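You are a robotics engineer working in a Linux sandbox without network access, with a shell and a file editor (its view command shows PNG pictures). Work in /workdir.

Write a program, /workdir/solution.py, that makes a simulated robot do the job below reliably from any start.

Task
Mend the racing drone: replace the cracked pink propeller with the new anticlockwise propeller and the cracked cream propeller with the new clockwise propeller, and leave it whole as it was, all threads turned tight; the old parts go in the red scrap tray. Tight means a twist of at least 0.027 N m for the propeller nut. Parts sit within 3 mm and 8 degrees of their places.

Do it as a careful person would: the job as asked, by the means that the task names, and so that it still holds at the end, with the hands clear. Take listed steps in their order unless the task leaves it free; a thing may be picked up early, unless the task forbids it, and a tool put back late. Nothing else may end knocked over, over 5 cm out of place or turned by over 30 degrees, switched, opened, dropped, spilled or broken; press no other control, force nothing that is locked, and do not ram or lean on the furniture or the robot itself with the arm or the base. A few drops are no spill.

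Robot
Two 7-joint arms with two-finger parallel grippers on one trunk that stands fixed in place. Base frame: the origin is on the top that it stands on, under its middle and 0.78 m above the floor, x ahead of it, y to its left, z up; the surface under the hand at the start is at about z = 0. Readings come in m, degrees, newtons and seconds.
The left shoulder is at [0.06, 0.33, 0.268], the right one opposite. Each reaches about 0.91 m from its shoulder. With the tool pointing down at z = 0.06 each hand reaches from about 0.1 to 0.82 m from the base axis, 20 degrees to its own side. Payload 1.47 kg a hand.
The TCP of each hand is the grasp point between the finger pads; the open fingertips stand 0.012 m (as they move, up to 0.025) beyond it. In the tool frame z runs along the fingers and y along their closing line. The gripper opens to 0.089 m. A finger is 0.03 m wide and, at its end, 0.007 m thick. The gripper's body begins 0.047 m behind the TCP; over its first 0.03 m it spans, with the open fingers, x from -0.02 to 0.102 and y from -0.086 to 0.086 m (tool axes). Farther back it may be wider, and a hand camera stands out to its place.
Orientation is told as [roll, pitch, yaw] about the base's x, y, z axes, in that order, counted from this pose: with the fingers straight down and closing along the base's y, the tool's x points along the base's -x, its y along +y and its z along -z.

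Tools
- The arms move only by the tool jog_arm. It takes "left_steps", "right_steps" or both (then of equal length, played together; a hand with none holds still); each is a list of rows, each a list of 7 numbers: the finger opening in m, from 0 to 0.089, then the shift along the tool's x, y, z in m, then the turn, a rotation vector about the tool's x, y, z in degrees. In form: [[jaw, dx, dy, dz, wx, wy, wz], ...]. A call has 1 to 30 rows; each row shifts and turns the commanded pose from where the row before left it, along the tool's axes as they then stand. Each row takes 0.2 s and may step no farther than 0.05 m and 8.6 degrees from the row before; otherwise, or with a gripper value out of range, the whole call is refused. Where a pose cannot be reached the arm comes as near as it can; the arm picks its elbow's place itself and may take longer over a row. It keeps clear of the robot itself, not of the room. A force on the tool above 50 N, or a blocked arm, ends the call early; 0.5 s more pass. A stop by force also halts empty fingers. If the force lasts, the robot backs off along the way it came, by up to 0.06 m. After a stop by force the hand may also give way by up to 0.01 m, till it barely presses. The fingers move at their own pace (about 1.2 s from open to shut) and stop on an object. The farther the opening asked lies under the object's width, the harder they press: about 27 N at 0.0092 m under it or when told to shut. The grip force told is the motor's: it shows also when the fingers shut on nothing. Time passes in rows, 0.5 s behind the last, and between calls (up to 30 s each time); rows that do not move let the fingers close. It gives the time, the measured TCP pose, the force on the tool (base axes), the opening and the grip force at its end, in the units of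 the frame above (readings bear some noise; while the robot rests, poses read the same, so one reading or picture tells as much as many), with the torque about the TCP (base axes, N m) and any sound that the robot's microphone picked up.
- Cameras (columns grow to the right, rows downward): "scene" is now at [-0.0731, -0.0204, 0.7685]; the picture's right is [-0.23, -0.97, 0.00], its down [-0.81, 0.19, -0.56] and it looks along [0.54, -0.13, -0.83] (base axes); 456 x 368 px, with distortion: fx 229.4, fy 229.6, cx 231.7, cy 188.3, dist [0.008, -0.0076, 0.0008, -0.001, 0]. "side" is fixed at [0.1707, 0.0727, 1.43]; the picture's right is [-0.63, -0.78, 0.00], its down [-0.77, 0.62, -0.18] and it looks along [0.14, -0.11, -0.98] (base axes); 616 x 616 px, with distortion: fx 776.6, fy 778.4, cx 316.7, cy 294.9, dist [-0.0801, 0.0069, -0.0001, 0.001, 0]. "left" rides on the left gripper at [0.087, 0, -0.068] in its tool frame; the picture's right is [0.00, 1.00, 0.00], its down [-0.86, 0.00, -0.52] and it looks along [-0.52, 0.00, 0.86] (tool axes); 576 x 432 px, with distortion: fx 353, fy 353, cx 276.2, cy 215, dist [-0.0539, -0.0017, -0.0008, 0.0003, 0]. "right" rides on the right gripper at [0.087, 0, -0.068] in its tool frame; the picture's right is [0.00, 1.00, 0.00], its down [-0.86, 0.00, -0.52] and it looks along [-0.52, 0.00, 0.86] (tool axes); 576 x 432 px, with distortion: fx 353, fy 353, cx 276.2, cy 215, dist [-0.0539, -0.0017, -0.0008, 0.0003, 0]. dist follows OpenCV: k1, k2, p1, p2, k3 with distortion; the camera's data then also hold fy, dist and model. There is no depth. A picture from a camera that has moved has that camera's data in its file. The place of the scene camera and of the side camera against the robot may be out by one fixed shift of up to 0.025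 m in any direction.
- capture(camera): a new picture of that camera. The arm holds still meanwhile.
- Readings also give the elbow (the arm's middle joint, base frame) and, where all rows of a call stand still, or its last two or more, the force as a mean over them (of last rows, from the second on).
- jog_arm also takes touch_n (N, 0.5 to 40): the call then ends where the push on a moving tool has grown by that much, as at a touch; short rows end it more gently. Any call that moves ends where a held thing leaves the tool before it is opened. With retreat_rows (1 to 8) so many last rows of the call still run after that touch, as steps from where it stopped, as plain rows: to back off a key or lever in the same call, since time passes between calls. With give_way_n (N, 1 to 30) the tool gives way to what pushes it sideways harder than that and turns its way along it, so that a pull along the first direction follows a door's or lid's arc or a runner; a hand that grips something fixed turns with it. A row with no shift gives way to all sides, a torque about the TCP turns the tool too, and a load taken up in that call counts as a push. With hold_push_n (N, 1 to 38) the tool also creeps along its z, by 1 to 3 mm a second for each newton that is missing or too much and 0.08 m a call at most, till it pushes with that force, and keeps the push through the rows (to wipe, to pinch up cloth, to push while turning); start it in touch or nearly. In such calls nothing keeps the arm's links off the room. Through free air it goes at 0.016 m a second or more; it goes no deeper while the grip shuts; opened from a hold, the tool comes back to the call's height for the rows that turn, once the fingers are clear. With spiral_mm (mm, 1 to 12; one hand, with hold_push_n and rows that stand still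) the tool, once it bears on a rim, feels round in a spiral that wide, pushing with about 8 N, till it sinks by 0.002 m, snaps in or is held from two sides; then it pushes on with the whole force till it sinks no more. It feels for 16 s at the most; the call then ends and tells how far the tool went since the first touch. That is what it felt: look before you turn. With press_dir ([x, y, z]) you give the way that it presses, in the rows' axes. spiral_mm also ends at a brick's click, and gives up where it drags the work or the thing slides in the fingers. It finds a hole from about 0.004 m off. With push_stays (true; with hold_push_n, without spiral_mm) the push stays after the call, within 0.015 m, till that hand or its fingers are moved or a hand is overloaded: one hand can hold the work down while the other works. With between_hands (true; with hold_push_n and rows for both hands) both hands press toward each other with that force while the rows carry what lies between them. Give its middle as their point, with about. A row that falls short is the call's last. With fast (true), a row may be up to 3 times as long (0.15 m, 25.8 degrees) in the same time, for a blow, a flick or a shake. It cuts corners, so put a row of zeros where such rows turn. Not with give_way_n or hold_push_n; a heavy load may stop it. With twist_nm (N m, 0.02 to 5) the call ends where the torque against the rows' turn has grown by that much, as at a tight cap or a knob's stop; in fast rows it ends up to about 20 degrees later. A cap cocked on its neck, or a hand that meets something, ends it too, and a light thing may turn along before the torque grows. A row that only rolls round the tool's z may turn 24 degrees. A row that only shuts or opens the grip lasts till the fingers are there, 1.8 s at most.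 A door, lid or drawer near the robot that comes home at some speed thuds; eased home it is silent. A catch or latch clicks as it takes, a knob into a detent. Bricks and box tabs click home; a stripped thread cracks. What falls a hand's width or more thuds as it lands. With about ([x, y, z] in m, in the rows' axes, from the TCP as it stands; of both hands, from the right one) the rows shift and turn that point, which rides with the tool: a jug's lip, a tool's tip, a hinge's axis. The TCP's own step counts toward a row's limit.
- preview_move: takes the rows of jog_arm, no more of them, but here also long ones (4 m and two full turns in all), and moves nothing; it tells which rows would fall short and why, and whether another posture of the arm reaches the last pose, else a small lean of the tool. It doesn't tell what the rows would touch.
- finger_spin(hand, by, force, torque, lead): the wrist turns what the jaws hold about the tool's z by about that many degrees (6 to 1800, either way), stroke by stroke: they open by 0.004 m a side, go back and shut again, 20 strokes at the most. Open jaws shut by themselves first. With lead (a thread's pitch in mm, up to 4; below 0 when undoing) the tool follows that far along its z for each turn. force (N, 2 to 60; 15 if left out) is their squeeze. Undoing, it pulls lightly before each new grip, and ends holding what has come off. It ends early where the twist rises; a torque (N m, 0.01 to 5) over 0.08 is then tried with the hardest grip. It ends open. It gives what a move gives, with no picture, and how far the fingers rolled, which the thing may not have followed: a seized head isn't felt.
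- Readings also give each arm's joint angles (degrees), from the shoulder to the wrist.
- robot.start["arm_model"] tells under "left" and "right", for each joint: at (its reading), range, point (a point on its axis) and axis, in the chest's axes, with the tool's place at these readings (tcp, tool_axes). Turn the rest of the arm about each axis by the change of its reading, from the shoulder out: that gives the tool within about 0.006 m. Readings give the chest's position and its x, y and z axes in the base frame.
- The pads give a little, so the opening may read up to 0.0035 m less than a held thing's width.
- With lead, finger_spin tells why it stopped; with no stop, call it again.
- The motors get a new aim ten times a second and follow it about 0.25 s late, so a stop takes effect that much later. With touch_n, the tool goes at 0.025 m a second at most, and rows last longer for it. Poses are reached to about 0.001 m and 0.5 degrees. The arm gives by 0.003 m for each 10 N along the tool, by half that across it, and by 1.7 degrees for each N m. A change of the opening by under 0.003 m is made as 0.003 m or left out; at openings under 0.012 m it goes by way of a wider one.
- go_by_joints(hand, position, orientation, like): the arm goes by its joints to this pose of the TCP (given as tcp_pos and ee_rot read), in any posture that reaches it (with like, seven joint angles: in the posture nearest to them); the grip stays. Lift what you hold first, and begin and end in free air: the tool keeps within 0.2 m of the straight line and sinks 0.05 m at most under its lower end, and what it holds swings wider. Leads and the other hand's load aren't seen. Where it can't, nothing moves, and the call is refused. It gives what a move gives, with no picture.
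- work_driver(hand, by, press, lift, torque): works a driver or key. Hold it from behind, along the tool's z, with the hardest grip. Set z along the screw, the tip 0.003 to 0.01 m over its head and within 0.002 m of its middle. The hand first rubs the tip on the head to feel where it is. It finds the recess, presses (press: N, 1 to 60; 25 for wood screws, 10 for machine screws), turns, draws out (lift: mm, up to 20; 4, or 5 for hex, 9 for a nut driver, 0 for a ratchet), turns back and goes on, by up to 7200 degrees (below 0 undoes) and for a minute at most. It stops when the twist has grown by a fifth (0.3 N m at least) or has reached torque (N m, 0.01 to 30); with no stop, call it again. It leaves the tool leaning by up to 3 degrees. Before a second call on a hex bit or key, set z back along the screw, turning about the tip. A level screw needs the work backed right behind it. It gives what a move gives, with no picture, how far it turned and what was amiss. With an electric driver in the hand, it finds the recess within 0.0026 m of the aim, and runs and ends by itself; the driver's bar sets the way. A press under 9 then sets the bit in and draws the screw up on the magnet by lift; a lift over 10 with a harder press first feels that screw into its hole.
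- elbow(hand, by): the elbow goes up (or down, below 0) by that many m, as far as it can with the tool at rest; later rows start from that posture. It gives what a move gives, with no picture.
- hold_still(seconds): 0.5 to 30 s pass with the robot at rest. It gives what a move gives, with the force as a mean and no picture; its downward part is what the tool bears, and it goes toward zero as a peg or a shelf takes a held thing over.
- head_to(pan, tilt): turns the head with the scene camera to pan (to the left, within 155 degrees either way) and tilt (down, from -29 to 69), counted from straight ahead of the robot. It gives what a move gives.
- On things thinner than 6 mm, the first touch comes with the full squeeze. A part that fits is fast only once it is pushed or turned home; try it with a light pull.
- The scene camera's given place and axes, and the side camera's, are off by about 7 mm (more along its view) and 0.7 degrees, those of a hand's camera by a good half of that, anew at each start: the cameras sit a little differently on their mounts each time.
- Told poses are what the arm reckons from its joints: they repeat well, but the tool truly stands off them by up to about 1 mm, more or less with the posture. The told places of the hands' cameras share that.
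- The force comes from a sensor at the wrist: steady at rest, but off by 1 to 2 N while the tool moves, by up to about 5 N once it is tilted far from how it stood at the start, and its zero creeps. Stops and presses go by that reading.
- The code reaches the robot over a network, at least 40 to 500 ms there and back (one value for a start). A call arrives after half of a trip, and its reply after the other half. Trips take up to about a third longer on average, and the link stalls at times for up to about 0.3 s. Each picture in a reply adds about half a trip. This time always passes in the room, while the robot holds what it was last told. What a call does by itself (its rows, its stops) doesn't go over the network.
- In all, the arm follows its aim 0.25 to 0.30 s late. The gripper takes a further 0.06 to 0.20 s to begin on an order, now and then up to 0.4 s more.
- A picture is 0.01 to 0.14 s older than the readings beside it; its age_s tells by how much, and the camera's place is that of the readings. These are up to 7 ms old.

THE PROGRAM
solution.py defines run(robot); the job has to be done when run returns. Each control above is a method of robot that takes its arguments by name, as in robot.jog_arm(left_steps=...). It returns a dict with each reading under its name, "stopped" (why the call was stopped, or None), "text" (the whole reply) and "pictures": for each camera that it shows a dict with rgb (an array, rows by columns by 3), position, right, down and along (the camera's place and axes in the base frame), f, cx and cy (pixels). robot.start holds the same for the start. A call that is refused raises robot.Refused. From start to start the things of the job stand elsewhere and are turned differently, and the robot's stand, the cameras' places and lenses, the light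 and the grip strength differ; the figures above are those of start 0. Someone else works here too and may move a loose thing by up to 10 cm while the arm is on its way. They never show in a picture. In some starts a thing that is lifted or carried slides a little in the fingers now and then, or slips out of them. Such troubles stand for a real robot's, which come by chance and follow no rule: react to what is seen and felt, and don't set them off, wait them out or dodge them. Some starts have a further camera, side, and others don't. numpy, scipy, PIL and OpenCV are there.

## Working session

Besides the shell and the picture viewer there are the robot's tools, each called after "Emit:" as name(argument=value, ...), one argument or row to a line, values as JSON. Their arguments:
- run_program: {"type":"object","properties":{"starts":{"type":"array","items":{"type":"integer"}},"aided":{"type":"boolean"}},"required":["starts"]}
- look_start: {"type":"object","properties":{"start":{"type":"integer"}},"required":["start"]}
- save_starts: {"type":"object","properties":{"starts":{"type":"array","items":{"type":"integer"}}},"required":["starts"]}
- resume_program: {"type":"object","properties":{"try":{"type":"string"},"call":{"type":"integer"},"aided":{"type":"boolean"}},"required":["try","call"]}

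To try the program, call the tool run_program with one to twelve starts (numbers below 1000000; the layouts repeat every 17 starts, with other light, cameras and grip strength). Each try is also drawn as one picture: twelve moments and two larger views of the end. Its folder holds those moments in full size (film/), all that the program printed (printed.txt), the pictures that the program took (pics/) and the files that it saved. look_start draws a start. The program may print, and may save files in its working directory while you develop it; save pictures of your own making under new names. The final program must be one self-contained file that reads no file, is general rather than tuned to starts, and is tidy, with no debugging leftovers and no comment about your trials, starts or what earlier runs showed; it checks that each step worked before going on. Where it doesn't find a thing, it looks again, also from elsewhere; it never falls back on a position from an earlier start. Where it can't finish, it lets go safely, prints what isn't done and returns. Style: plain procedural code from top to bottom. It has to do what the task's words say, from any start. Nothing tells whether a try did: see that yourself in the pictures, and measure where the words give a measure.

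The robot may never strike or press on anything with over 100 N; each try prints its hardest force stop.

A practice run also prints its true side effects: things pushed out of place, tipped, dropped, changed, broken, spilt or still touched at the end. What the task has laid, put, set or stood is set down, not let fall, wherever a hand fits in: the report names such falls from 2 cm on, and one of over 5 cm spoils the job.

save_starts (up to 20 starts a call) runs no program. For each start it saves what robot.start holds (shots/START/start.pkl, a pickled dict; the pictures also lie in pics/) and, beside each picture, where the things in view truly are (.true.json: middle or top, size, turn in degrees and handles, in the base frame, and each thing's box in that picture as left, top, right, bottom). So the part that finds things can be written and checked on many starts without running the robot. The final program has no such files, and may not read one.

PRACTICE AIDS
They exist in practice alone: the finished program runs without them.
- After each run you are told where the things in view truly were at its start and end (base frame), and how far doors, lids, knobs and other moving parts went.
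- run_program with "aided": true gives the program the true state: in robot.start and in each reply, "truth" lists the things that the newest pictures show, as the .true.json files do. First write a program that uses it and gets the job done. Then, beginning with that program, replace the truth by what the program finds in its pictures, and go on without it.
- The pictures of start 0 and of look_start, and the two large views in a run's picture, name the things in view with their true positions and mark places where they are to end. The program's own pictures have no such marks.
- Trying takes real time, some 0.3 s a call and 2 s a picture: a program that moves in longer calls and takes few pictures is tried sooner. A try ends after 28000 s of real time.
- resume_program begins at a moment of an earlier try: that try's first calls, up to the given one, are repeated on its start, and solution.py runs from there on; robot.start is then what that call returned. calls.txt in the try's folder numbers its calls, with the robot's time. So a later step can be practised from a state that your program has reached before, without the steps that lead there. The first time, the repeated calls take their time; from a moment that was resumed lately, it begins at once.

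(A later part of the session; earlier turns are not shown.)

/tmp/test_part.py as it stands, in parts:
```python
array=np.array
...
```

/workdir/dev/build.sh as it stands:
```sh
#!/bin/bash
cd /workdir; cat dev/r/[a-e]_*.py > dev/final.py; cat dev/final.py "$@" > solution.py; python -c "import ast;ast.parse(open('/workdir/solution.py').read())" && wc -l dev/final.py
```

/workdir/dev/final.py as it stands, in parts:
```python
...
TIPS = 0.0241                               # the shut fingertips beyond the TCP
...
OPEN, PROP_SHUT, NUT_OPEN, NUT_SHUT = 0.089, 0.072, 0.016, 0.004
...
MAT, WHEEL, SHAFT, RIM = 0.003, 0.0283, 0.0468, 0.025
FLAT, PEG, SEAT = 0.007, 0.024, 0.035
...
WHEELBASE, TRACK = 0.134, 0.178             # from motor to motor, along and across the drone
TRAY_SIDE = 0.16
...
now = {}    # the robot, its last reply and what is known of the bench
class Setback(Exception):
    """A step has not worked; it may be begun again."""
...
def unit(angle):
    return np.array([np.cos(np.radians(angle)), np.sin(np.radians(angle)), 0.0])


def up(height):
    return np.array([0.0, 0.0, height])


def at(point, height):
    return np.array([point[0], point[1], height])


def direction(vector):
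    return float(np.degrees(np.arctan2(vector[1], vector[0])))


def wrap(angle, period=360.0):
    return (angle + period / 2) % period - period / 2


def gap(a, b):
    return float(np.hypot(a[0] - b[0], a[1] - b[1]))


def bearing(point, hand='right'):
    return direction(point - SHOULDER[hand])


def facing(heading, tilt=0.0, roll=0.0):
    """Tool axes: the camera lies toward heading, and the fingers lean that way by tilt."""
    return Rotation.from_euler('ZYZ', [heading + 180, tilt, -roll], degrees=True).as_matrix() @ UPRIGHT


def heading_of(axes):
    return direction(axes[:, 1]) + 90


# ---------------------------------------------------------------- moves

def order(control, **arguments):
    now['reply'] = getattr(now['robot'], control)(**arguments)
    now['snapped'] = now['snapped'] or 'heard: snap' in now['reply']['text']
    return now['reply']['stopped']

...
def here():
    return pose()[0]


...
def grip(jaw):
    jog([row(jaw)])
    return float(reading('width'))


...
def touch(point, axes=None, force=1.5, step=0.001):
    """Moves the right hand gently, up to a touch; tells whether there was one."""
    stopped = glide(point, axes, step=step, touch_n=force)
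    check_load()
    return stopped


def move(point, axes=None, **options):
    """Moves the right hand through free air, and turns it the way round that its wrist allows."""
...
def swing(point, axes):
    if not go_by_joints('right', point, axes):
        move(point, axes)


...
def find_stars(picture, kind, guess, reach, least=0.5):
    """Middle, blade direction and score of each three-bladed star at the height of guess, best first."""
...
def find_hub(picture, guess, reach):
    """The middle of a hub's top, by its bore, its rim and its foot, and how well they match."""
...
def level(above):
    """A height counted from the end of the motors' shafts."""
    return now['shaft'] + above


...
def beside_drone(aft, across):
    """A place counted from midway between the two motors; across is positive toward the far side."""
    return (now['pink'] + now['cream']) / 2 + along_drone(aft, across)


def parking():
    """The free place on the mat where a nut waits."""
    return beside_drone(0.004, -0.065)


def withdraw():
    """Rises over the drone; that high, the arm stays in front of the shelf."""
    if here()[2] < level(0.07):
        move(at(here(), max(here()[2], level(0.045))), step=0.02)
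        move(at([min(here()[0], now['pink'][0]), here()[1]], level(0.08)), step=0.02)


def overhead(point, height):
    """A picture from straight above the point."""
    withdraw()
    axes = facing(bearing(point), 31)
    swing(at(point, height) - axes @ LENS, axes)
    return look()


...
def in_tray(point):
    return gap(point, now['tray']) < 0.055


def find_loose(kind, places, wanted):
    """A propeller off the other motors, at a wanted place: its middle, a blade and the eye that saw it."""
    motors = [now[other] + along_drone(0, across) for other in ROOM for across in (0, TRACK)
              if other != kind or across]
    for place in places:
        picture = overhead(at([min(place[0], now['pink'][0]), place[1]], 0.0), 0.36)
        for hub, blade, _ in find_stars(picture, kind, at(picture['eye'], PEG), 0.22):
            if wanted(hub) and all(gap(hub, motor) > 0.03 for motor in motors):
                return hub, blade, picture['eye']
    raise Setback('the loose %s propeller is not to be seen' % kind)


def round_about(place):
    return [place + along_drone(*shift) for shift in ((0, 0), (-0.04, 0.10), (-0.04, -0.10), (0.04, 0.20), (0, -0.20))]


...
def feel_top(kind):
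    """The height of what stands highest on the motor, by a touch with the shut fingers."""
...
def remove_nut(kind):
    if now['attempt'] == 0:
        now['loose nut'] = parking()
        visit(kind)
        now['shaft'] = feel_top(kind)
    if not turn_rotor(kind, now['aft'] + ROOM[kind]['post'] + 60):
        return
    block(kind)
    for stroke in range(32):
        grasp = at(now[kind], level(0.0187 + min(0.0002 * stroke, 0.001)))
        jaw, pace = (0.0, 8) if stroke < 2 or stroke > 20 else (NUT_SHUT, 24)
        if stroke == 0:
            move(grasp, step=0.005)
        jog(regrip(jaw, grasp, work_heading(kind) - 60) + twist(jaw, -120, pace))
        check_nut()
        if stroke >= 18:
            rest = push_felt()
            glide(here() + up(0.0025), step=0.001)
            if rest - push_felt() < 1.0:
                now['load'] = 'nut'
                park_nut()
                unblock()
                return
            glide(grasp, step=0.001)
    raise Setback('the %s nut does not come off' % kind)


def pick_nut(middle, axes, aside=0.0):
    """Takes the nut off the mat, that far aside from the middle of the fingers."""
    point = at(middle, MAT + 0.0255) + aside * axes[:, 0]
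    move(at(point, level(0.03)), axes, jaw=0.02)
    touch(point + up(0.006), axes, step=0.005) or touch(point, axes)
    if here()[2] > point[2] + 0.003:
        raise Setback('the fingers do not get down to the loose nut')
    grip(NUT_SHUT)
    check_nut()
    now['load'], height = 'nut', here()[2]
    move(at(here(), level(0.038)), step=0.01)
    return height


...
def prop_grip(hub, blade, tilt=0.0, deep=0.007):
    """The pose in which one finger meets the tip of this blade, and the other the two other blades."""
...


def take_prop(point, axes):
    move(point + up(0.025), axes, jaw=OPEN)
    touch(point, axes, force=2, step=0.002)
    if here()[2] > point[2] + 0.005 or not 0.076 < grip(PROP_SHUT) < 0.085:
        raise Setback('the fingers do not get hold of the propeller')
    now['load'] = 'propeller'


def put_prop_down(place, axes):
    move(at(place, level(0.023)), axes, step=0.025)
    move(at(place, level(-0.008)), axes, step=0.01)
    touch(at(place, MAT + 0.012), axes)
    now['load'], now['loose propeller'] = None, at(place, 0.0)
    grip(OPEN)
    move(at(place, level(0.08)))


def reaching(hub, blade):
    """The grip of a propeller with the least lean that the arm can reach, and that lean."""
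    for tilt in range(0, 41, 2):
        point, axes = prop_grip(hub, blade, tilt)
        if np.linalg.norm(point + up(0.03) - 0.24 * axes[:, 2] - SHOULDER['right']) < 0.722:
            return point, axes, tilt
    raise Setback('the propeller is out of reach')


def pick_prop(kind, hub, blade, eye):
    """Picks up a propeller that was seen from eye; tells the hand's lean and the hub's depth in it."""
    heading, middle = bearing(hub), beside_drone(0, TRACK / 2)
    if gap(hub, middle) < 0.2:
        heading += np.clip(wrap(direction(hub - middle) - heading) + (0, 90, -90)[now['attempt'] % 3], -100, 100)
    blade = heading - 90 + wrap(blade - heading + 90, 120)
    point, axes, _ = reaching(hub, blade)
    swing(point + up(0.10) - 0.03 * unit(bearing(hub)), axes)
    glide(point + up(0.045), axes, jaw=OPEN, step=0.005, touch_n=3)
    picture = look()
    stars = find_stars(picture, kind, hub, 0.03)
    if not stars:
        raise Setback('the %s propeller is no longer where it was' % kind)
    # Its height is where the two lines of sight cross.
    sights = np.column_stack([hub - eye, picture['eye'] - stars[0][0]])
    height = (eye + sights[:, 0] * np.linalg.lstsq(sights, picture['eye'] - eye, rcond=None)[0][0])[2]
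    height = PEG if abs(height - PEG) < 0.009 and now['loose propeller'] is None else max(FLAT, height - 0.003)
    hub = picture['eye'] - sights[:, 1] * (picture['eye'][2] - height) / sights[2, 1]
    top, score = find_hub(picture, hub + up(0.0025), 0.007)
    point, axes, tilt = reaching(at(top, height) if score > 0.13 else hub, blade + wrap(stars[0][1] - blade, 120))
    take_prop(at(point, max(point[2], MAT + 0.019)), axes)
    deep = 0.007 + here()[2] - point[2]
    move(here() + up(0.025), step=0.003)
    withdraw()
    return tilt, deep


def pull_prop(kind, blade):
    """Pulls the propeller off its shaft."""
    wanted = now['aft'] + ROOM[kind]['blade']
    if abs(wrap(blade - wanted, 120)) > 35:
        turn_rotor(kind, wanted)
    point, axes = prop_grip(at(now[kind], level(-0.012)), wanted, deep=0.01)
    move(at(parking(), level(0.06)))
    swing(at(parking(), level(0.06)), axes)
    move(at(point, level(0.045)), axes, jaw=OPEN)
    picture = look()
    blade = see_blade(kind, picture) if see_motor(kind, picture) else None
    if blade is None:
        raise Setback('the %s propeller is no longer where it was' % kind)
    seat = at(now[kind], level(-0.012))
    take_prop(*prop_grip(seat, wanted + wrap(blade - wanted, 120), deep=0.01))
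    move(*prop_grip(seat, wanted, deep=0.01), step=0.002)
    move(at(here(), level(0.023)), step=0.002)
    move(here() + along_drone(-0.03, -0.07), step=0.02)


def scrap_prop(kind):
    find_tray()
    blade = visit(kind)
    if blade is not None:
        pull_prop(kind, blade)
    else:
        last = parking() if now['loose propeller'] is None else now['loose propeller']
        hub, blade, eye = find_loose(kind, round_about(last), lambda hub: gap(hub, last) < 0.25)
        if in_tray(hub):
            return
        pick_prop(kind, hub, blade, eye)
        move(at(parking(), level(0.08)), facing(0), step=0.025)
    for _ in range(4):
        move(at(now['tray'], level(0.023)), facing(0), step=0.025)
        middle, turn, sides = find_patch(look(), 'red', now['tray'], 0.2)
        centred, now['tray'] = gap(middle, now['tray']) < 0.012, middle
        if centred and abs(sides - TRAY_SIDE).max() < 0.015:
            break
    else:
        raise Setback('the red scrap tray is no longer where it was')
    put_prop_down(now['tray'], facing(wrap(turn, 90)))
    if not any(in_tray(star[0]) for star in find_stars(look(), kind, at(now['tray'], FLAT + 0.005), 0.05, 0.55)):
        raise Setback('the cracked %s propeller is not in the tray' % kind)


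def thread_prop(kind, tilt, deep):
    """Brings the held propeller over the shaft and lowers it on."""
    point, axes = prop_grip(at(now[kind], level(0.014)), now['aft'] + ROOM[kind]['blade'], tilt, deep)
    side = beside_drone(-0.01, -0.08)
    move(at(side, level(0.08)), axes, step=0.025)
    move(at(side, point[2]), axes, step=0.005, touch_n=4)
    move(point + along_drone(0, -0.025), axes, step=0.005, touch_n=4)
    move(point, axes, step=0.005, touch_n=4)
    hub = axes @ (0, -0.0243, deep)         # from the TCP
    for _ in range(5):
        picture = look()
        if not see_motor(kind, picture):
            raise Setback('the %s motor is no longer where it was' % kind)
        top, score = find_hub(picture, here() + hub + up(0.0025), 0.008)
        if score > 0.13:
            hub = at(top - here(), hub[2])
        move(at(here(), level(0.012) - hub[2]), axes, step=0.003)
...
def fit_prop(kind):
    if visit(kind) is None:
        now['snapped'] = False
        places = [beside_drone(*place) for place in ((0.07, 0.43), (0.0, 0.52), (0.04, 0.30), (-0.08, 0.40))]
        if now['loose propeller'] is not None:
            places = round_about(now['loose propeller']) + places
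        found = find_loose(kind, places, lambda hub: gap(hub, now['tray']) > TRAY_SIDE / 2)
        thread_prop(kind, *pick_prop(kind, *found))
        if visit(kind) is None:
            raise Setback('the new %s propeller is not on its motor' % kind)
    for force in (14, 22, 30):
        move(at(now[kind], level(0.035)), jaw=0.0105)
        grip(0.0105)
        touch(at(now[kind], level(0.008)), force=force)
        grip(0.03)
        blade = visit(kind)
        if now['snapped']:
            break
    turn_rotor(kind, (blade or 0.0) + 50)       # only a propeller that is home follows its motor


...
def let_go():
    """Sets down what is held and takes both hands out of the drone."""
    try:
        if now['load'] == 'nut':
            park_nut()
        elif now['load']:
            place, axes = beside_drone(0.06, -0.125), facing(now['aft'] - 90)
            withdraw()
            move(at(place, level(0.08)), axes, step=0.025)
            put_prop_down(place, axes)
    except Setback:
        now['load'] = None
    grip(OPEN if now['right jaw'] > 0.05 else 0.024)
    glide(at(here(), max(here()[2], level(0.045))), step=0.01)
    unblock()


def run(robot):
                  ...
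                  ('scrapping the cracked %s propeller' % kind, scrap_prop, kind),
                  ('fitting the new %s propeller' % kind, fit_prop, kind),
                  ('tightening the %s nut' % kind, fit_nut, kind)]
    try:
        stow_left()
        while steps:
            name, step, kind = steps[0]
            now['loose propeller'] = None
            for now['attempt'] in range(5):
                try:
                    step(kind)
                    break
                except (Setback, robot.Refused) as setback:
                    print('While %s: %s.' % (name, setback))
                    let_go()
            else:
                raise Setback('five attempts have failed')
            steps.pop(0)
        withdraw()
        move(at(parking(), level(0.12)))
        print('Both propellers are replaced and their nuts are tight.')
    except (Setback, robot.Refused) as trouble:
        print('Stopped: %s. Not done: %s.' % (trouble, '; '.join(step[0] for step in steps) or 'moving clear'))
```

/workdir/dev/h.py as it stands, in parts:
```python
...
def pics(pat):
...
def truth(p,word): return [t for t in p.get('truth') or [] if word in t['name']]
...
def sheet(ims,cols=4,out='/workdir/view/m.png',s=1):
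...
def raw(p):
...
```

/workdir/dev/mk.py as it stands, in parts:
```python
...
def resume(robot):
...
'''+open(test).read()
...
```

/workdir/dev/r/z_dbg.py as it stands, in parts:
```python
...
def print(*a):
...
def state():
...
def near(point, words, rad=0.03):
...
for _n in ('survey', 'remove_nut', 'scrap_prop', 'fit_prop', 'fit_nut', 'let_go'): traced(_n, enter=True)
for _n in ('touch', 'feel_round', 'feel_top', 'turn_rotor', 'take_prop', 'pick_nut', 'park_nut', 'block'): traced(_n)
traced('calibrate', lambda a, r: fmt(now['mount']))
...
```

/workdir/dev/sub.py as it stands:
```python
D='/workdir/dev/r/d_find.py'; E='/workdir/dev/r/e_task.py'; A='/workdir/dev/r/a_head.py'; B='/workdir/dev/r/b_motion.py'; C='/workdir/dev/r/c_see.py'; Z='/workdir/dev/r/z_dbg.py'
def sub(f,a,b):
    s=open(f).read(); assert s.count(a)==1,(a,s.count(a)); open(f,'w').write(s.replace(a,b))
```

```bash
cd /workdir && cut -c1-200 runs/040_start123/log.txt | grep -v "see_motor True" | grep -B6 -A12 "While"; grep -h "find_nut" runs/040_*/log.txt | cut -c1-170; grep -h -A1 "find_hub" runs/040_*/log.txt | grep -c "touch True"; grep -c feel_round runs/040_*/log.txt
```

```text
   turn_rotor False t386 c150 [0.4223, -0.2323, 0.0911] h-80 w0.0300 F[-0.4, 0.4, -0.1] T-0.01
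== fit_nut (pink) t386 c150 [0.4223, -0.2323, 0.0911] h-80 w0.0300 F[-0.4, 0.4, -0.1] T-0.01
   touch False t391 c154 [0.4209, -0.2327, 0.0657] h-94 w0.0240 F[-0.5, 0.4, 0.4] T0.01
   turn_rotor False t397 c159 [0.4214, -0.2328, 0.0896] h-80 w0.0300 F[-0.3, 0.4, -0.1] T0.01
   find_nut ([0.3606, -0.2991, 0.007], [0.0, 0.0, 1.0], 0.8947) #31 ['propeller nut [0.362, -0.3, 0.007] y61.0 t0']
   touch True t418 c170 [0.3605, -0.2991, 0.0539] h-59 w0.0199 F[-0.4, 0.2, 0.4] T0.01
While tightening the pink nut: the fingers do not get down to the loose nut.
== let_go () t418 c170 [0.3605, -0.2991, 0.0539] h-59 w0.0199 F[-0.4, 0.2, 0.4] T0.01
== fit_nut (pink) t420 c172 [0.3602, -0.299, 0.0917] h-59 w0.0240 F[-0.2, 0.2, 0.2] T0.00
   touch False t431 c179 [0.4195, -0.2331, 0.0655] h-79 w0.0240 F[-0.1, 0.4, 0.4] T0.03
   turn_rotor False t436 c184 [0.4199, -0.2337, 0.0897] h-80 w0.0300 F[-0.3, 0.2, 0.3] T0.01
   find_nut ([0.3607, -0.2989, 0.007], [0.0, 0.0, 1.0], 0.8506) #36 ['propeller nut [0.362, -0.3, 0.007] y61.0 t0']
   touch False t459 c195 [0.3609, -0.299, 0.0355] h-59 w0.0199 F[-0.6, 0.5, 0.4] T0.00
   touch False t461 c196 [0.3613, -0.2989, 0.029] h-59 w0.0199 F[-0.4, 0.3, 0.6] T0.01
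   pick_nut 0.0288 t464 c198 [0.3607, -0.2989, 0.0856] h-59 w0.0079 F[-0.5, 0.3, 0.4] T0.00
   block  t473 c203 [0.418, -0.2334, 0.0859] h-20 w0.0079 F[-0.6, 0.2, 0.4] T-0.01
   touch True t477 c205 [0.4178, -0.2334, 0.0717] h-20 w0.0079 F[-0.6, 0.1, 0.9] T0.01
   feel_round  t484 c206 [0.4191, -0.2337, 0.0664] h-20 w0.0079 F[-3.2, -0.7, 2.4] T0.01
    !! t647 c230 [0.4175, -0.2329, 0.066] h-59 w0.0079 F[-0.2, 0.5, 0.6] T0.01 jog_arm stopped in row 11 (right hand): the torque grew by the amount asked; the commanded pose is []
   find_nut ([0.4148, -0.3511, 0.007], [0.0, 0.0, 1.0], 0.8854) #32 ['propeller nut [0.414, -0.351, 0.007] y-9.0 t0']
   find_nut ([0.4241, -0.3535, 0.007], [0.0, 0.0, 1.0], 0.8666) #57 ['propeller nut [0.423, -0.353, 0.007] y-69.0 t0']
   find_nut ([0.3604, -0.3507, 0.007], [0.0, 0.0, 1.0], 0.8706) #31 ['propeller nut [0.361, -0.35, 0.007] y-9.0 t0']
   find_nut ([0.3542, -0.3509, 0.007], [0.0, 0.0, 1.0], 0.8809) #55 ['propeller nut [0.355, -0.351, 0.007] y-9.0 t0']
   find_nut ([0.3606, -0.2991, 0.007], [0.0, 0.0, 1.0], 0.8947) #31 ['propeller nut [0.362, -0.3, 0.007] y61.0 t0']
   find_nut ([0.3607, -0.2989, 0.007], [0.0, 0.0, 1.0], 0.8506) #36 ['propeller nut [0.362, -0.3, 0.007] y61.0 t0']
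   find_nut ([0.3539, -0.2965, 0.007], [0.0, 0.0, 1.0], 0.8935) #61 ['propeller nut [0.355, -0.297, 0.007] y-59.0 t0']
   find_nut ([0.41, -0.4014, 0.007], [0.0, 0.0, 1.0], 0.8668) #31 ['propeller nut [0.411, -0.401, 0.007] y-17.0 t0']
   find_nut ([0.4082, -0.4016, 0.007], [0.0, 0.0, 1.0], 0.8806) #56 ['propeller nut [0.409, -0.401, 0.007] y-16.0 t0']
   find_nut ([0.3578, -0.2487, 0.007], [0.0, 0.0, 1.0], 0.8928) #32 ['propeller nut [0.359, -0.25, 0.007] y-50.0 t0']
   find_nut ([0.3458, -0.2478, 0.007], [0.0, 0.0, 1.0], 0.8982) #57 ['propeller nut [0.347, -0.249, 0.007] y-49.0 t0']
   find_nut ([0.4141, -0.2987, 0.007], [0.0, 0.0, 1.0], 0.8807) #31 ['propeller nut [0.413, -0.3, 0.007] y0.0 t0']
   find_nut ([0.423, -0.3001, 0.007], [0.0, 0.0, 1.0], 0.8927) #56 ['propeller nut [0.422, -0.301, 0.007] y-61.0 t0']
   find_nut ([0.4155, -0.4011, 0.007], [0.0, 0.0, 1.0], 0.8979) #31 ['propeller nut [0.414, -0.401, 0.007] y-16.0 t0']
   find_nut ([0.4287, -0.4049, 0.007], [0.0, 0.0, 1.0], 0.8923) #57 ['propeller nut [0.427, -0.405, 0.007] y-17.0 t0']
   find_nut ([0.4101, -0.3022, 0.007], [0.0, 0.0, 1.0], 0.8119) #32 ['propeller nut [0.412, -0.302, 0.007] y0.0 t0']
   find_nut ([0.4047, -0.2996, 0.007], [0.0, 0.0, 1.0], 0.8663) #56 ['propeller nut [0.406, -0.299, 0.007] y0.0 t0']
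   find_nut ([0.4156, -0.3491, 0.007], [0.0, 0.0, 1.0], 0.8832) #31 ['propeller nut [0.415, -0.35, 0.007] y-8.0 t0']
   find_nut ([0.4221, -0.3458, 0.007], [0.0, 0.0, 1.0], 0.879) #56 ['propeller nut [0.421, -0.347, 0.007] y-8.0 t0']
   find_nut ([0.3639, -0.3993, 0.007], [0.0, 0.0, 1.0], 0.8592) #31 ['propeller nut [0.364, -0.401, 0.007] y-18.0 t0']
   find_nut ([0.3733, -0.4006, 0.007], [0.0, 0.0, 1.0], 0.8558) #56 ['propeller nut [0.373, -0.402, 0.007] y-18.0 t0']
   find_nut ([0.3608, -0.4524, 0.007], [0.0, 0.0, 1.0], 0.8541) #33 ['propeller nut [0.361, -0.452, 0.007] y-27.0 t0']
26
runs/040_start113/log.txt:3
runs/040_start122/log.txt:3
runs/040_start123/log.txt:2
runs/040_start125/log.txt:3
runs/040_start127/log.txt:2
runs/040_start129/log.txt:3
runs/040_start131/log.txt:3
runs/040_start132/log.txt:2
runs/040_start134/log.txt:3
runs/040_start14/log.txt:4
runs/040_start16/log.txt:4
runs/040_start9/log.txt:0
```

```bash
cd /workdir && cp -r dev/r dev/r_040 && python - <<'EOF'
exec(open('dev/sub.py').read())
sub(E,"touch(point + up(0.006), axes, step=0.005) or touch(point, axes)","touch(point + up(0.006), axes, force=3, step=0.005) or touch(point, axes)")
sub(E,"""        now['shaft'] = feel_top(kind)
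""","""        now['shaft'] = float(np.clip(feel_top(kind), SHAFT - 0.0015, SHAFT + 0.0015))
""")
# geometry helper
sub(A,'''def heading_of(axes):
    return direction(axes[:, 1]) + 90
''','''def heading_of(axes):
    return direction(axes[:, 1]) + 90


def crossing(eye, point, other_eye, other_point):
    """Where the lines of sight from two eyes to two points come nearest."""
    sights = np.column_stack([point - eye, other_eye - other_point])
    lengths = np.linalg.lstsq(sights, other_eye - eye, rcond=None)[0]
    return (eye + other_eye + sights @ (lengths * (1, -1))) / 2
''')
sub(D,'''def overhead(point, height):
    """A picture from straight above the point."""
    withdraw()
    axes = facing(bearing(point), 31)
''','''def off_shelf(point):
    return at([min(point[0], now['pink'][0]), point[1]], point[2])


def overhead(point, height):
    """A picture from straight above the point."""
    withdraw()
    axes = facing(bearing(point), 31)
''')
sub(D,"""        move(at([min(here()[0], now['pink'][0]), here()[1]], level(0.08)), step=0.02)""","""        move(at(off_shelf(here()), level(0.08)), step=0.02)""")
sub(D,"""overhead(at([min(place[0], now['pink'][0]), place[1]], 0.0), 0.36)""","""overhead(off_shelf(place), 0.36)""")
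s=open(E).read()
a=s.index('def take_prop('); b=s.index('def reaching(')
s=s[:a]+'''def take_prop(hub, point, axes):
    now['loose propeller'], now['lies fair'] = hub, False
    move(point + up(0.025), axes, jaw=OPEN)
    touch(point, axes, force=2, step=0.002)
    if here()[2] > point[2] + 0.005 or not 0.076 < grip(PROP_SHUT) < 0.085:
        raise Setback('the fingers do not get hold of the propeller')
    now['load'], now['hub'] = 'propeller', np.array([0, -0.0243, (hub - here()) @ axes[:, 2]])


def pinch_prop(kind, hub):
    """Picks up a propeller that lies anyhow, by its freest blade."""
    sights = []
    for shift in (0.07, -0.07):
        picture = overhead(off_shelf(hub) + (0, shift, 0), 0.3)
        stars = find_stars(picture, kind, at(hub, PEG), 0.06, 0.45)
        if not stars:
            raise Setback('the loose %s propeller is no longer where it was' % kind)
        sights += [picture['eye'], stars[0][0]]
    hub = crossing(*sights)
    away = direction(hub - min(now['tray'], beside_drone(0, TRACK / 2), key=lambda thing: gap(thing, hub)))
    blade = away + wrap(stars[0][1] - away, 120) + 120 * (0, 0, 1, -1)[now['attempt'] % 4]
    axes = facing(blade if abs(wrap(blade - bearing(hub))) < 160 else blade + 180)
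    point = at(hub + 0.028 * unit(blade), max(hub[2] + 0.012, TIPS))
    swing(at(off_shelf(point), max(level(0.08), point[2] + 0.05)), axes)
    move(at(point, max(level(0.045), point[2] + 0.04)), axes, jaw=0.04, step=0.005, touch_n=3)
    if touch(point, axes, force=2.5, step=0.003):
        move(here() + up(0.001))
    if not 0.004 < grip(0.0) < 0.02:
        raise Setback('the fingers do not get hold of the propeller')
    now['load'], now['hub'] = 'propeller', axes.T @ (hub - here())
    if touch(here() + up(0.03), force=3, step=0.002):
        now['load'] = None
        move(at(here(), point[2] + 0.002), step=0.002, touch_n=3)
        raise Setback('the fingers have caught something else with the propeller')
    withdraw()


def put_prop_down(place, axes):
    move(at(place, level(0.023)), axes, step=0.025)
    touch(at(place, level(-0.008)), axes, force=3, step=0.005) or touch(at(place, MAT + 0.012), axes)
    now['load'], now['loose propeller'] = None, at(place, 0.0)
    grip(OPEN)
    move(at(place, level(0.08)))


def lay_prop_flat():
    axes = facing(now['aft'] - 90)
    place = beside_drone(0.065, -0.135) - axes @ now['hub']
    withdraw()
    move(at(place, max(here()[2], level(0.08))), axes, step=0.025)
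    put_prop_down(place, axes)
    now['lies fair'] = True


'''+s[b:]
open(E,'w').write(s)
sub(E,'''    """Picks up a propeller that was seen from eye; tells the hand's lean and the hub's depth in it."""''','''    """Picks up a level propeller that was seen from eye; tells the lean of the hand."""''')
sub(E,'''    # Its height is where the two lines of sight cross.
    sights = np.column_stack([hub - eye, picture['eye'] - stars[0][0]])
    height = (eye + sights[:, 0] * np.linalg.lstsq(sights, picture['eye'] - eye, rcond=None)[0][0])[2]
    height = PEG if abs(height - PEG) < 0.009 and now['loose propeller'] is None else max(FLAT, height - 0.003)
    hub = picture['eye'] - sights[:, 1] * (picture['eye'][2] - height) / sights[2, 1]
    top, score = find_hub(picture, hub + up(0.0025), 0.007)
    point, axes, tilt = reaching(at(top, height) if score > 0.13 else hub, blade + wrap(stars[0][1] - blade, 120))
    take_prop(at(point, max(point[2], MAT + 0.019)), axes)
    deep = 0.007 + here()[2] - point[2]
    move(here() + up(0.025), step=0.003)
    withdraw()
    return tilt, deep
''','''    raised = now['loose propeller'] is None and crossing(eye, hub, picture['eye'], stars[0][0])[2] > PEG - 0.009
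    height, sight = PEG if raised else FLAT, stars[0][0] - picture['eye']
    hub = picture['eye'] + sight * (height - picture['eye'][2]) / sight[2]
    top, score = find_hub(picture, hub + up(0.0025), 0.007)
    hub = at(top, height) if score > 0.13 else hub
    point, axes, tilt = reaching(hub, blade + wrap(stars[0][1] - blade, 120))
    take_prop(hub, at(point, max(point[2], MAT + 0.019)), axes)
    move(here() + up(0.025), step=0.003)
    withdraw()
    return tilt
''')
sub(E,"    take_prop(*prop_grip(seat,","    take_prop(seat, *prop_grip(seat,")
sub(E,'''        hub, blade, eye = find_loose(kind, round_about(last), lambda hub: gap(hub, last) < 0.25)
        if in_tray(hub):
            return
        pick_prop(kind, hub, blade, eye)
        move(at(parking(), level(0.08)), facing(0), step=0.025)
''','''        hub = find_loose(kind, round_about(last), lambda hub: gap(hub, last) < 0.25)[0]
        if in_tray(hub):
            return
        pinch_prop(kind, hub)
        move(at(now['tray'], max(here()[2], level(0.08))), facing(0), step=0.025)
''')
sub(E,"def thread_prop(kind, tilt, deep):","def thread_prop(kind, tilt):")
sub(E,"""ROOM[kind]['blade'], tilt, deep)""","""ROOM[kind]['blade'], tilt, now['hub'][2])""")
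sub(E,"    hub = axes @ (0, -0.0243, deep)         # from the TCP","    hub = axes @ now['hub']     # from the TCP")
sub(E,'''        found = find_loose(kind, places, lambda hub: gap(hub, now['tray']) > TRAY_SIDE / 2)
        thread_prop(kind, *pick_prop(kind, *found))
''','''        found = find_loose(kind, places, lambda hub: gap(hub, now['tray']) > TRAY_SIDE / 2)
        if not now['lies fair']:
            pinch_prop(kind, found[0])
            lay_prop_flat()
            found = find_loose(kind, round_about(here()), lambda hub: gap(hub, now['loose propeller']) < 0.12)
        thread_prop(kind, pick_prop(kind, *found))
''')
sub(E,'''            place, axes = beside_drone(0.06, -0.125), facing(now['aft'] - 90)
            withdraw()
            move(at(place, level(0.08)), axes, step=0.025)
            put_prop_down(place, axes)''','''            lay_prop_flat()''')
sub(E,"            now['loose propeller'] = None\n","            now['loose propeller'], now['lies fair'] = None, True\n")
sub(E,"for now['attempt'] in range(5):","for now['attempt'] in range(6):")
sub(E,"'five attempts have failed'","'six attempts have failed'")
sub(Z,"'take_prop', 'pick_nut',","'take_prop', 'pinch_prop', 'lay_prop_flat', 'crossing', 'pick_nut',")
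EOF
cat >> dev/r/z_dbg.py <<'EOF'
def go_on(robot, steps, attempt=0):
    try:
        for step, kind in steps:
            for now['attempt'] in range(attempt, 6):
                try:
                    step(kind); break
                except (Setback, robot.Refused) as setback:
                    print('While %s: %s.' % (kind, setback)); let_go()
            else:
                print('FAILED STEP'); break
            now['loose propeller'], now['lies fair'], attempt = None, True, 0
        overhead(beside_drone(-0.03, -0.06), 0.4)
        print('END', state()); print('\n'.join(near(parking(), ['prop'], 0.4)))
    except Exception as e:
        print(traceback.format_exc())
EOF
cat > dev/t3.py <<'EOF'
def TEST(robot):
    resume(robot); now['lies fair']=False
    go_on(robot,[(scrap_prop,'pink')],1)
EOF
ls runs/040_start9/*.pkl | sed 's/.*\///' | sed -n 15,21p | tr '\n' ' '; python dev/mk.py 040_start9 17 dev/t3.py
```

```text
015_visit.pkl 016_pull_prop.pkl 017_find_tray.pkl 018_visit.pkl 019_find_loose.pkl 020_pick_prop.pkl 021_find_tray.pkl 1044 dev/final.py
/workdir/runs/040_start9/017_find_tray.pkl call 97Traceback (most recent call last):
  File "<stdin>", line 7, in <module>
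  File "<string>", line 3, in sub
AssertionError: ('def heading_of(axes):\n    return direction(axes[:, 1]) + 90\n', 0)
```

```bash
cd /workdir && grep -n "def heading_of" -A3 dev/r/*.py; grep -n "^def \|^# ---" dev/r/a_head.py dev/r/b_motion.py | head -30; diff -rq dev/r dev/r_040
```

```text
dev/r/b_motion.py:38:def heading_of(axes):
dev/r/b_motion.py-39-    return direction(axes[:, 1]) + 90
dev/r/b_motion.py-40-
dev/r/b_motion.py-41-
dev/r/b_motion.py:3:# ---------------------------------------------------------------- geometry
dev/r/b_motion.py:5:def unit(angle):
dev/r/b_motion.py:9:def up(height):
dev/r/b_motion.py:13:def at(point, height):
dev/r/b_motion.py:17:def direction(vector):
dev/r/b_motion.py:21:def wrap(angle, period=360.0):
dev/r/b_motion.py:25:def gap(a, b):
dev/r/b_motion.py:29:def bearing(point, hand='right'):
dev/r/b_motion.py:33:def facing(heading, tilt=0.0, roll=0.0):
dev/r/b_motion.py:38:def heading_of(axes):
dev/r/b_motion.py:42:# ---------------------------------------------------------------- moves
dev/r/b_motion.py:44:def order(control, **arguments):
dev/r/b_motion.py:50:def reading(name, hand='right'):
dev/r/b_motion.py:54:def pose(hand='right'):
dev/r/b_motion.py:59:def here():
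dev/r/b_motion.py:63:def aim(hand='right'):
dev/r/b_motion.py:70:def row(jaw, shift=(0, 0, 0), turn=(0, 0, 0)):
dev/r/b_motion.py:74:def jog(rows, hand='right', **options):
dev/r/b_motion.py:90:def grip(jaw):
dev/r/b_motion.py:95:def glide(point, axes=None, hand='right', step=0.04, jaw=None, **options):
dev/r/b_motion.py:107:def check_load():
dev/r/b_motion.py:116:def touch(point, axes=None, force=1.5, step=0.001):
dev/r/b_motion.py:123:def move(point, axes=None, **options):
dev/r/b_motion.py:136:def go_by_joints(hand, point, axes, like=None):
dev/r/b_motion.py:154:def swing(point, axes):
dev/r/b_motion.py:159:def push_felt():
dev/r/b_motion.py:165:def feel_round(radius):
Files dev/r/e_task.py and dev/r_040/e_task.py differ
Files dev/r/z_dbg.py and dev/r_040/z_dbg.py differ
```

```bash
cd /workdir && python - <<'EOF'
exec(open('dev/sub.py').read())
sub(B,'''def heading_of(axes):
    return direction(axes[:, 1]) + 90
''','''def heading_of(axes):
    return direction(axes[:, 1]) + 90


def crossing(eye, point, other_eye, other_point):
    """Where the lines of sight from two eyes to two points come nearest."""
    sights = np.column_stack([point - eye, other_eye - other_point])
    lengths = np.linalg.lstsq(sights, other_eye - eye, rcond=None)[0]
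    return (eye + other_eye + sights @ (lengths * (1, -1))) / 2
''')
sub(D,'''def withdraw():
    """Rises over the drone; that high, the arm stays in front of the shelf."""
''','''def off_shelf(point):
    """The nearest place where the raised arm stays in front of the shelf."""
    return np.array([min(point[0], now['pink'][0]), point[1], point[2]])


def withdraw():
    """Rises over the drone."""
''')
sub(D,"""        move(at([min(here()[0], now['pink'][0]), here()[1]], level(0.08)), step=0.02)""","""        move(at(off_shelf(here()), level(0.08)), step=0.02)""")
sub(D,"""overhead(at([min(place[0], now['pink'][0]), place[1]], 0.0), 0.36)""","""overhead(off_shelf(place), 0.36)""")
s=open(E).read()
a=s.index('def take_prop('); b=s.index('def reaching(')
s=s[:a]+'''def take_prop(hub, point, axes):
    now['loose propeller'], now['lies fair'] = hub, False
    move(point + up(0.025), axes, jaw=OPEN)
    touch(point, axes, force=2, step=0.002)
    if here()[2] > point[2] + 0.005 or not 0.076 < grip(PROP_SHUT) < 0.085:
        raise Setback('the fingers do not get hold of the propeller')
    now['load'], now['hub'] = 'propeller', np.array([0, -0.0243, (hub - here()) @ axes[:, 2]])


def pinch_prop(kind, hub):
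    """Picks up a propeller that lies anyhow, by its freest blade."""
    sights = []
    for shift in (0.07, -0.07):
        picture = overhead(off_shelf(hub) + (0, shift, 0), 0.3)
        stars = find_stars(picture, kind, at(hub, PEG), 0.06, 0.45)
        if not stars:
            raise Setback('the loose %s propeller is no longer where it was' % kind)
        sights += [picture['eye'], stars[0][0]]
    hub = crossing(*sights)
    away = direction(hub - min(now['tray'], beside_drone(0, TRACK / 2), key=lambda thing: gap(thing, hub)))
    blade = away + wrap(stars[0][1] - away, 120) + 120 * (0, 0, 1, -1)[now['attempt'] % 4]
    axes = facing(blade if abs(wrap(blade - bearing(hub))) < 160 else blade + 180)
    point = at(hub + 0.028 * unit(blade), max(hub[2] + 0.012, TIPS))
    swing(at(off_shelf(point), max(level(0.08), point[2] + 0.05)), axes)
    move(at(point, max(level(0.045), point[2] + 0.04)), axes, jaw=0.04, step=0.005, touch_n=3)
    if touch(point, axes, force=2.5, step=0.003):
        move(here() + up(0.001))
    if not 0.004 < grip(0.0) < 0.02:
        raise Setback('the fingers do not get hold of the propeller')
    now['load'], now['hub'] = 'propeller', axes.T @ (hub - here())
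    if touch(here() + up(0.03), force=3, step=0.002):
        now['load'] = None
        move(at(here(), point[2] + 0.002), step=0.002, touch_n=3)
        raise Setback('the fingers have caught something else with the propeller')
    withdraw()


def put_prop_down(place, axes):
    move(at(place, level(0.023)), axes, step=0.025)
    touch(at(place, level(-0.008)), axes, force=3, step=0.005) or touch(at(place, MAT + 0.012), axes)
    now['load'], now['loose propeller'] = None, at(place, 0.0)
    grip(OPEN)
    move(at(place, level(0.08)))


def lay_prop_flat():
    axes = facing(now['aft'] - 90)
    place = beside_drone(0.065, -0.135) - axes @ now['hub']
    withdraw()
    move(at(place, max(here()[2], level(0.08))), axes, step=0.025)
    put_prop_down(place, axes)
    now['lies fair'] = True


'''+s[b:]
open(E,'w').write(s)
sub(E,'''    """Picks up a propeller that was seen from eye; tells the hand's lean and the hub's depth in it."""''','''    """Picks up a level propeller that was seen from eye; tells the lean of the hand."""''')
sub(E,'''    # Its height is where the two lines of sight cross.
    sights = np.column_stack([hub - eye, picture['eye'] - stars[0][0]])
    height = (eye + sights[:, 0] * np.linalg.lstsq(sights, picture['eye'] - eye, rcond=None)[0][0])[2]
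    height = PEG if abs(height - PEG) < 0.009 and now['loose propeller'] is None else max(FLAT, height - 0.003)
    hub = picture['eye'] - sights[:, 1] * (picture['eye'][2] - height) / sights[2, 1]
    top, score = find_hub(picture, hub + up(0.0025), 0.007)
    point, axes, tilt = reaching(at(top, height) if score > 0.13 else hub, blade + wrap(stars[0][1] - blade, 120))
    take_prop(at(point, max(point[2], MAT + 0.019)), axes)
    deep = 0.007 + here()[2] - point[2]
    move(here() + up(0.025), step=0.003)
    withdraw()
    return tilt, deep
''','''    raised = now['loose propeller'] is None and crossing(eye, hub, picture['eye'], stars[0][0])[2] > PEG - 0.009
    height, sight = PEG if raised else FLAT, stars[0][0] - picture['eye']
    hub = picture['eye'] + sight * (height - picture['eye'][2]) / sight[2]
    top, score = find_hub(picture, hub + up(0.0025), 0.007)
    hub = at(top, height) if score > 0.13 else hub
    point, axes, tilt = reaching(hub, blade + wrap(stars[0][1] - blade, 120))
    take_prop(hub, at(point, max(point[2], MAT + 0.019)), axes)
    move(here() + up(0.025), step=0.003)
    withdraw()
    return tilt
''')
sub(E,"    take_prop(*prop_grip(seat,","    take_prop(seat, *prop_grip(seat,")
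sub(E,'''        hub, blade, eye = find_loose(kind, round_about(last), lambda hub: gap(hub, last) < 0.25)
        if in_tray(hub):
            return
        pick_prop(kind, hub, blade, eye)
        move(at(parking(), level(0.08)), facing(0), step=0.025)
''','''        hub = find_loose(kind, round_about(last), lambda hub: gap(hub, last) < 0.25)[0]
        if in_tray(hub):
            return
        pinch_prop(kind, hub)
        move(at(now['tray'], max(here()[2], level(0.08))), facing(0), step=0.025)
''')
sub(E,"def thread_prop(kind, tilt, deep):","def thread_prop(kind, tilt):")
sub(E,"""ROOM[kind]['blade'], tilt, deep)""","""ROOM[kind]['blade'], tilt, now['hub'][2])""")
sub(E,"    hub = axes @ (0, -0.0243, deep)         # from the TCP","    hub = axes @ now['hub']     # from the TCP")
sub(E,'''        found = find_loose(kind, places, lambda hub: gap(hub, now['tray']) > TRAY_SIDE / 2)
        thread_prop(kind, *pick_prop(kind, *found))
''','''        found = find_loose(kind, places, lambda hub: gap(hub, now['tray']) > TRAY_SIDE / 2)
        if not now['lies fair']:
            pinch_prop(kind, found[0])
            lay_prop_flat()
            found = find_loose(kind, round_about(here()), lambda hub: gap(hub, now['loose propeller']) < 0.12)
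        thread_prop(kind, pick_prop(kind, *found))
''')
sub(E,'''            place, axes = beside_drone(0.06, -0.125), facing(now['aft'] - 90)
            withdraw()
            move(at(place, level(0.08)), axes, step=0.025)
            put_prop_down(place, axes)''','''            lay_prop_flat()''')
sub(E,"            now['loose propeller'] = None\n","            now['loose propeller'], now['lies fair'] = None, True\n")
sub(E,"for now['attempt'] in range(5):","for now['attempt'] in range(6):")
sub(E,"'five attempts have failed'","'six attempts have failed'")
sub(Z,"'take_prop', 'pick_nut',","'take_prop', 'pinch_prop', 'lay_prop_flat', 'crossing', 'pick_nut',")
EOF
python dev/mk.py 040_start9 17 dev/t3.py
```

```text
1092 dev/final.py
/workdir/runs/040_start9/017_find_tray.pkl call 97
```

Emit:
resume_program(
  try="040_start9",
  call=97,
  aided=true,
)

```text
start 9: the program ran to its end; ended at 298 s after 30 calls; force stops 0; side effects: none; picture: runs/045_start9/film.png
truly, at the start (base frame, m): clockwise propeller middle [0.461, -0.1, 0.035], turned -90.0 degrees; anticlockwise propeller middle [0.553, 0.236, 0.024], turned -87.0 degrees; anticlockwise propeller middle [0.332, -0.096, 0.035], turned -90.0 degrees; clockwise propeller middle [0.557, 0.105, 0.024], turned -87.0 degrees; propeller nut middle [0.472, -0.106, 0.041], turned -90.0 degrees; propeller nut middle [0.473, -0.284, 0.041], turned -90.0 degrees; propeller nut middle [0.336, -0.108, 0.041], turned -90.0 degrees; propeller nut middle [0.339, -0.287, 0.041], turned -90.0 degrees; cracked pink propeller middle [0.483, -0.288, 0.035], turned -90.0 degrees; cracked cream propeller middle [0.346, -0.278, 0.035], turned -90.0 degrees; red scrap tray top [0.295, -0.555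, 0.004], turned -90.0 degrees; battery connector middle [0.415, -0.16, 0.055], turned to 67.1 degrees (shut 0.0, open 82.0); front right motor middle [0.336, -0.108, 0.022], turned to -0.0 degrees (shut 0.0, open 360.0); rear right motor middle [0.472, -0.106, 0.022], turned to -0.0 degrees (shut 0.0, open 360.0); coiled cable middle [0.688, -0.444, 0.467], turned -4.0 degrees; racing drone middle [0.403, -0.197, 0.047], turned -90.0 degrees
truly, at the end (base frame, m): clockwise propeller middle [0.461, -0.098, 0.035], turned -88.0 degrees; anticlockwise propeller middle [0.553, 0.236, 0.024], turned -87.0 degrees; anticlockwise propeller middle [0.332, -0.098, 0.035], turned -88.0 degrees; clockwise propeller middle [0.557, 0.105, 0.024], turned -87.0 degrees; propeller nut middle [0.472, -0.104, 0.041], turned -88.0 degrees; propeller nut middle [0.413, -0.349, 0.007], turned -8.0 degrees; propeller nut middle [0.336, -0.11, 0.041], turned -88.0 degrees; propeller nut middle [0.344, -0.289, 0.041], turned -88.0 degrees; cracked pink propeller middle [0.271, -0.534, 0.008], turned 5.0 degrees; cracked cream propeller middle [0.351, -0.28, 0.035], turned -88.0 degrees; red scrap tray top [0.295, -0.555, 0.004], turned -90.0 degrees; spare arm middle [0.289, 0.495, 0.005], turned -90.0 degrees; spare arm middle [0.317, 0.495, 0.005], turned -90.0 degrees; front left motor middle [0.344, -0.289, 0.022], turned to -0.0 degrees (shut 0.0, open 360.0); spare parts tray middle [0.327, 0.495, 0.009], turned -90.0 degrees; spare motor middle [0.362, 0.547, 0.02], turned -35.0 degrees
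truly, parts that move: battery connector turns from 0 (shut) to 82 (open) degrees: 67.1 at the start, 67.1 to 67.1 on the way, 67.1 at the end; front right motor turns from 0 (shut) to 360 (open) degrees: -0 at the start, -0 to -0 on the way, -0 at the end; rear right motor turns from 0 (shut) to 360 (open) degrees: -0 at the start, -0 to -0 on the way, -0 at the end; front left motor turns from 0 (shut) to 360 (open) degrees: -0 at the start, -0 to -0 on the way, -0 at the end; rear left motor turns from 0 (shut) to 360 (open) degrees: -0 at the start, -10.7 to 27.6 on the way, 27.5 at the end; second screw box lid turns from 0 (shut) to 150 (open) degrees: -0 at the start, -0 to -0 on the way, -0 at the end; third screw box lid turns from 0 (shut) to 150 (open) degrees: -0 at the start, -0 to -0 on the way, -0 at the end; first screw box lid turns from 0 (shut) to 150 (open) degrees: -0 at the start, -0 to -0 on the way, -0 at the end
```

```bash
cd /workdir && cut -c1-200 runs/045_start9/log.txt | grep -v "see_motor True"
```

```text
== scrap_prop (pink) t245 c97 [0.3805, -0.4872, 0.2368] h-26 w0.0885 F[-0.2, -0.2, -0.1] T0.03
   find_tray  [0.2989, -0.555, 0.025]
   find_loose ([0.3981, -0.4925, 0.024], 146.8, [0.2999, -0.554, 0.3608]) ['cracked pink p [0.396, -0.483, 0.017] y54.0 t25']
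   crossing [0.4019, -0.4919, 0.0213] t264 c110 [0.3658, -0.5401, 0.1973] h-34 w0.0296 F[0.3, 0.0, 0.2] T-0.01
   touch False t275 c113 [0.4273, -0.4795, 0.0323] h27 w0.0398 F[0.4, 0.1, -0.2] T0.01
   touch False t281 c115 [0.4265, -0.4793, 0.0629] h27 w0.0035 F[0.1, -0.2, -0.5] T0.00
   pinch_prop  t284 c117 [0.4249, -0.4788, 0.1269] h27 w0.0035 F[0.1, -0.2, -0.5] T0.01
   touch True t291 c122 [0.2988, -0.556, 0.0488] h0 w0.0035 F[0.5, 0.2, 0.4] T0.01
END t298 c127 [0.3429, -0.3436, 0.2972] h-3 w0.0889 F[-0.1, -0.3, -0.2] T0.04
clockwise prop [0.461, -0.098, 0.035] y-88.0 t0
anticlockwise  [0.332, -0.098, 0.035] y-88.0 t0
propeller nut [0.472, -0.104, 0.041] y-88.0 t0
propeller nut [0.413, -0.349, 0.007] y-8.0 t0
propeller nut [0.336, -0.11, 0.041] y-88.0 t0
propeller nut [0.344, -0.289, 0.041] y-88.0 t0
cracked pink p [0.271, -0.534, 0.008] y5.0 t0
cracked cream  [0.351, -0.28, 0.035] y-88.0 t0
```

```bash
cd /workdir && python - <<'EOF'
exec(open('/workdir/dev/h.py').read())
P=list(pics('045_start9/*_scrap_prop'))
for p in P: print([(t['centre'],t.get('tilt'),t.get('yaw')) for t in truth(p,'cracked pink')])
sheet([raw(p) for p in P],2,s=1.0)
EOF
```

```text
[([0.274, -0.547, 0.062], 57, 13.0)]
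[([0.271, -0.534, 0.008], 0, 5.0)]
```

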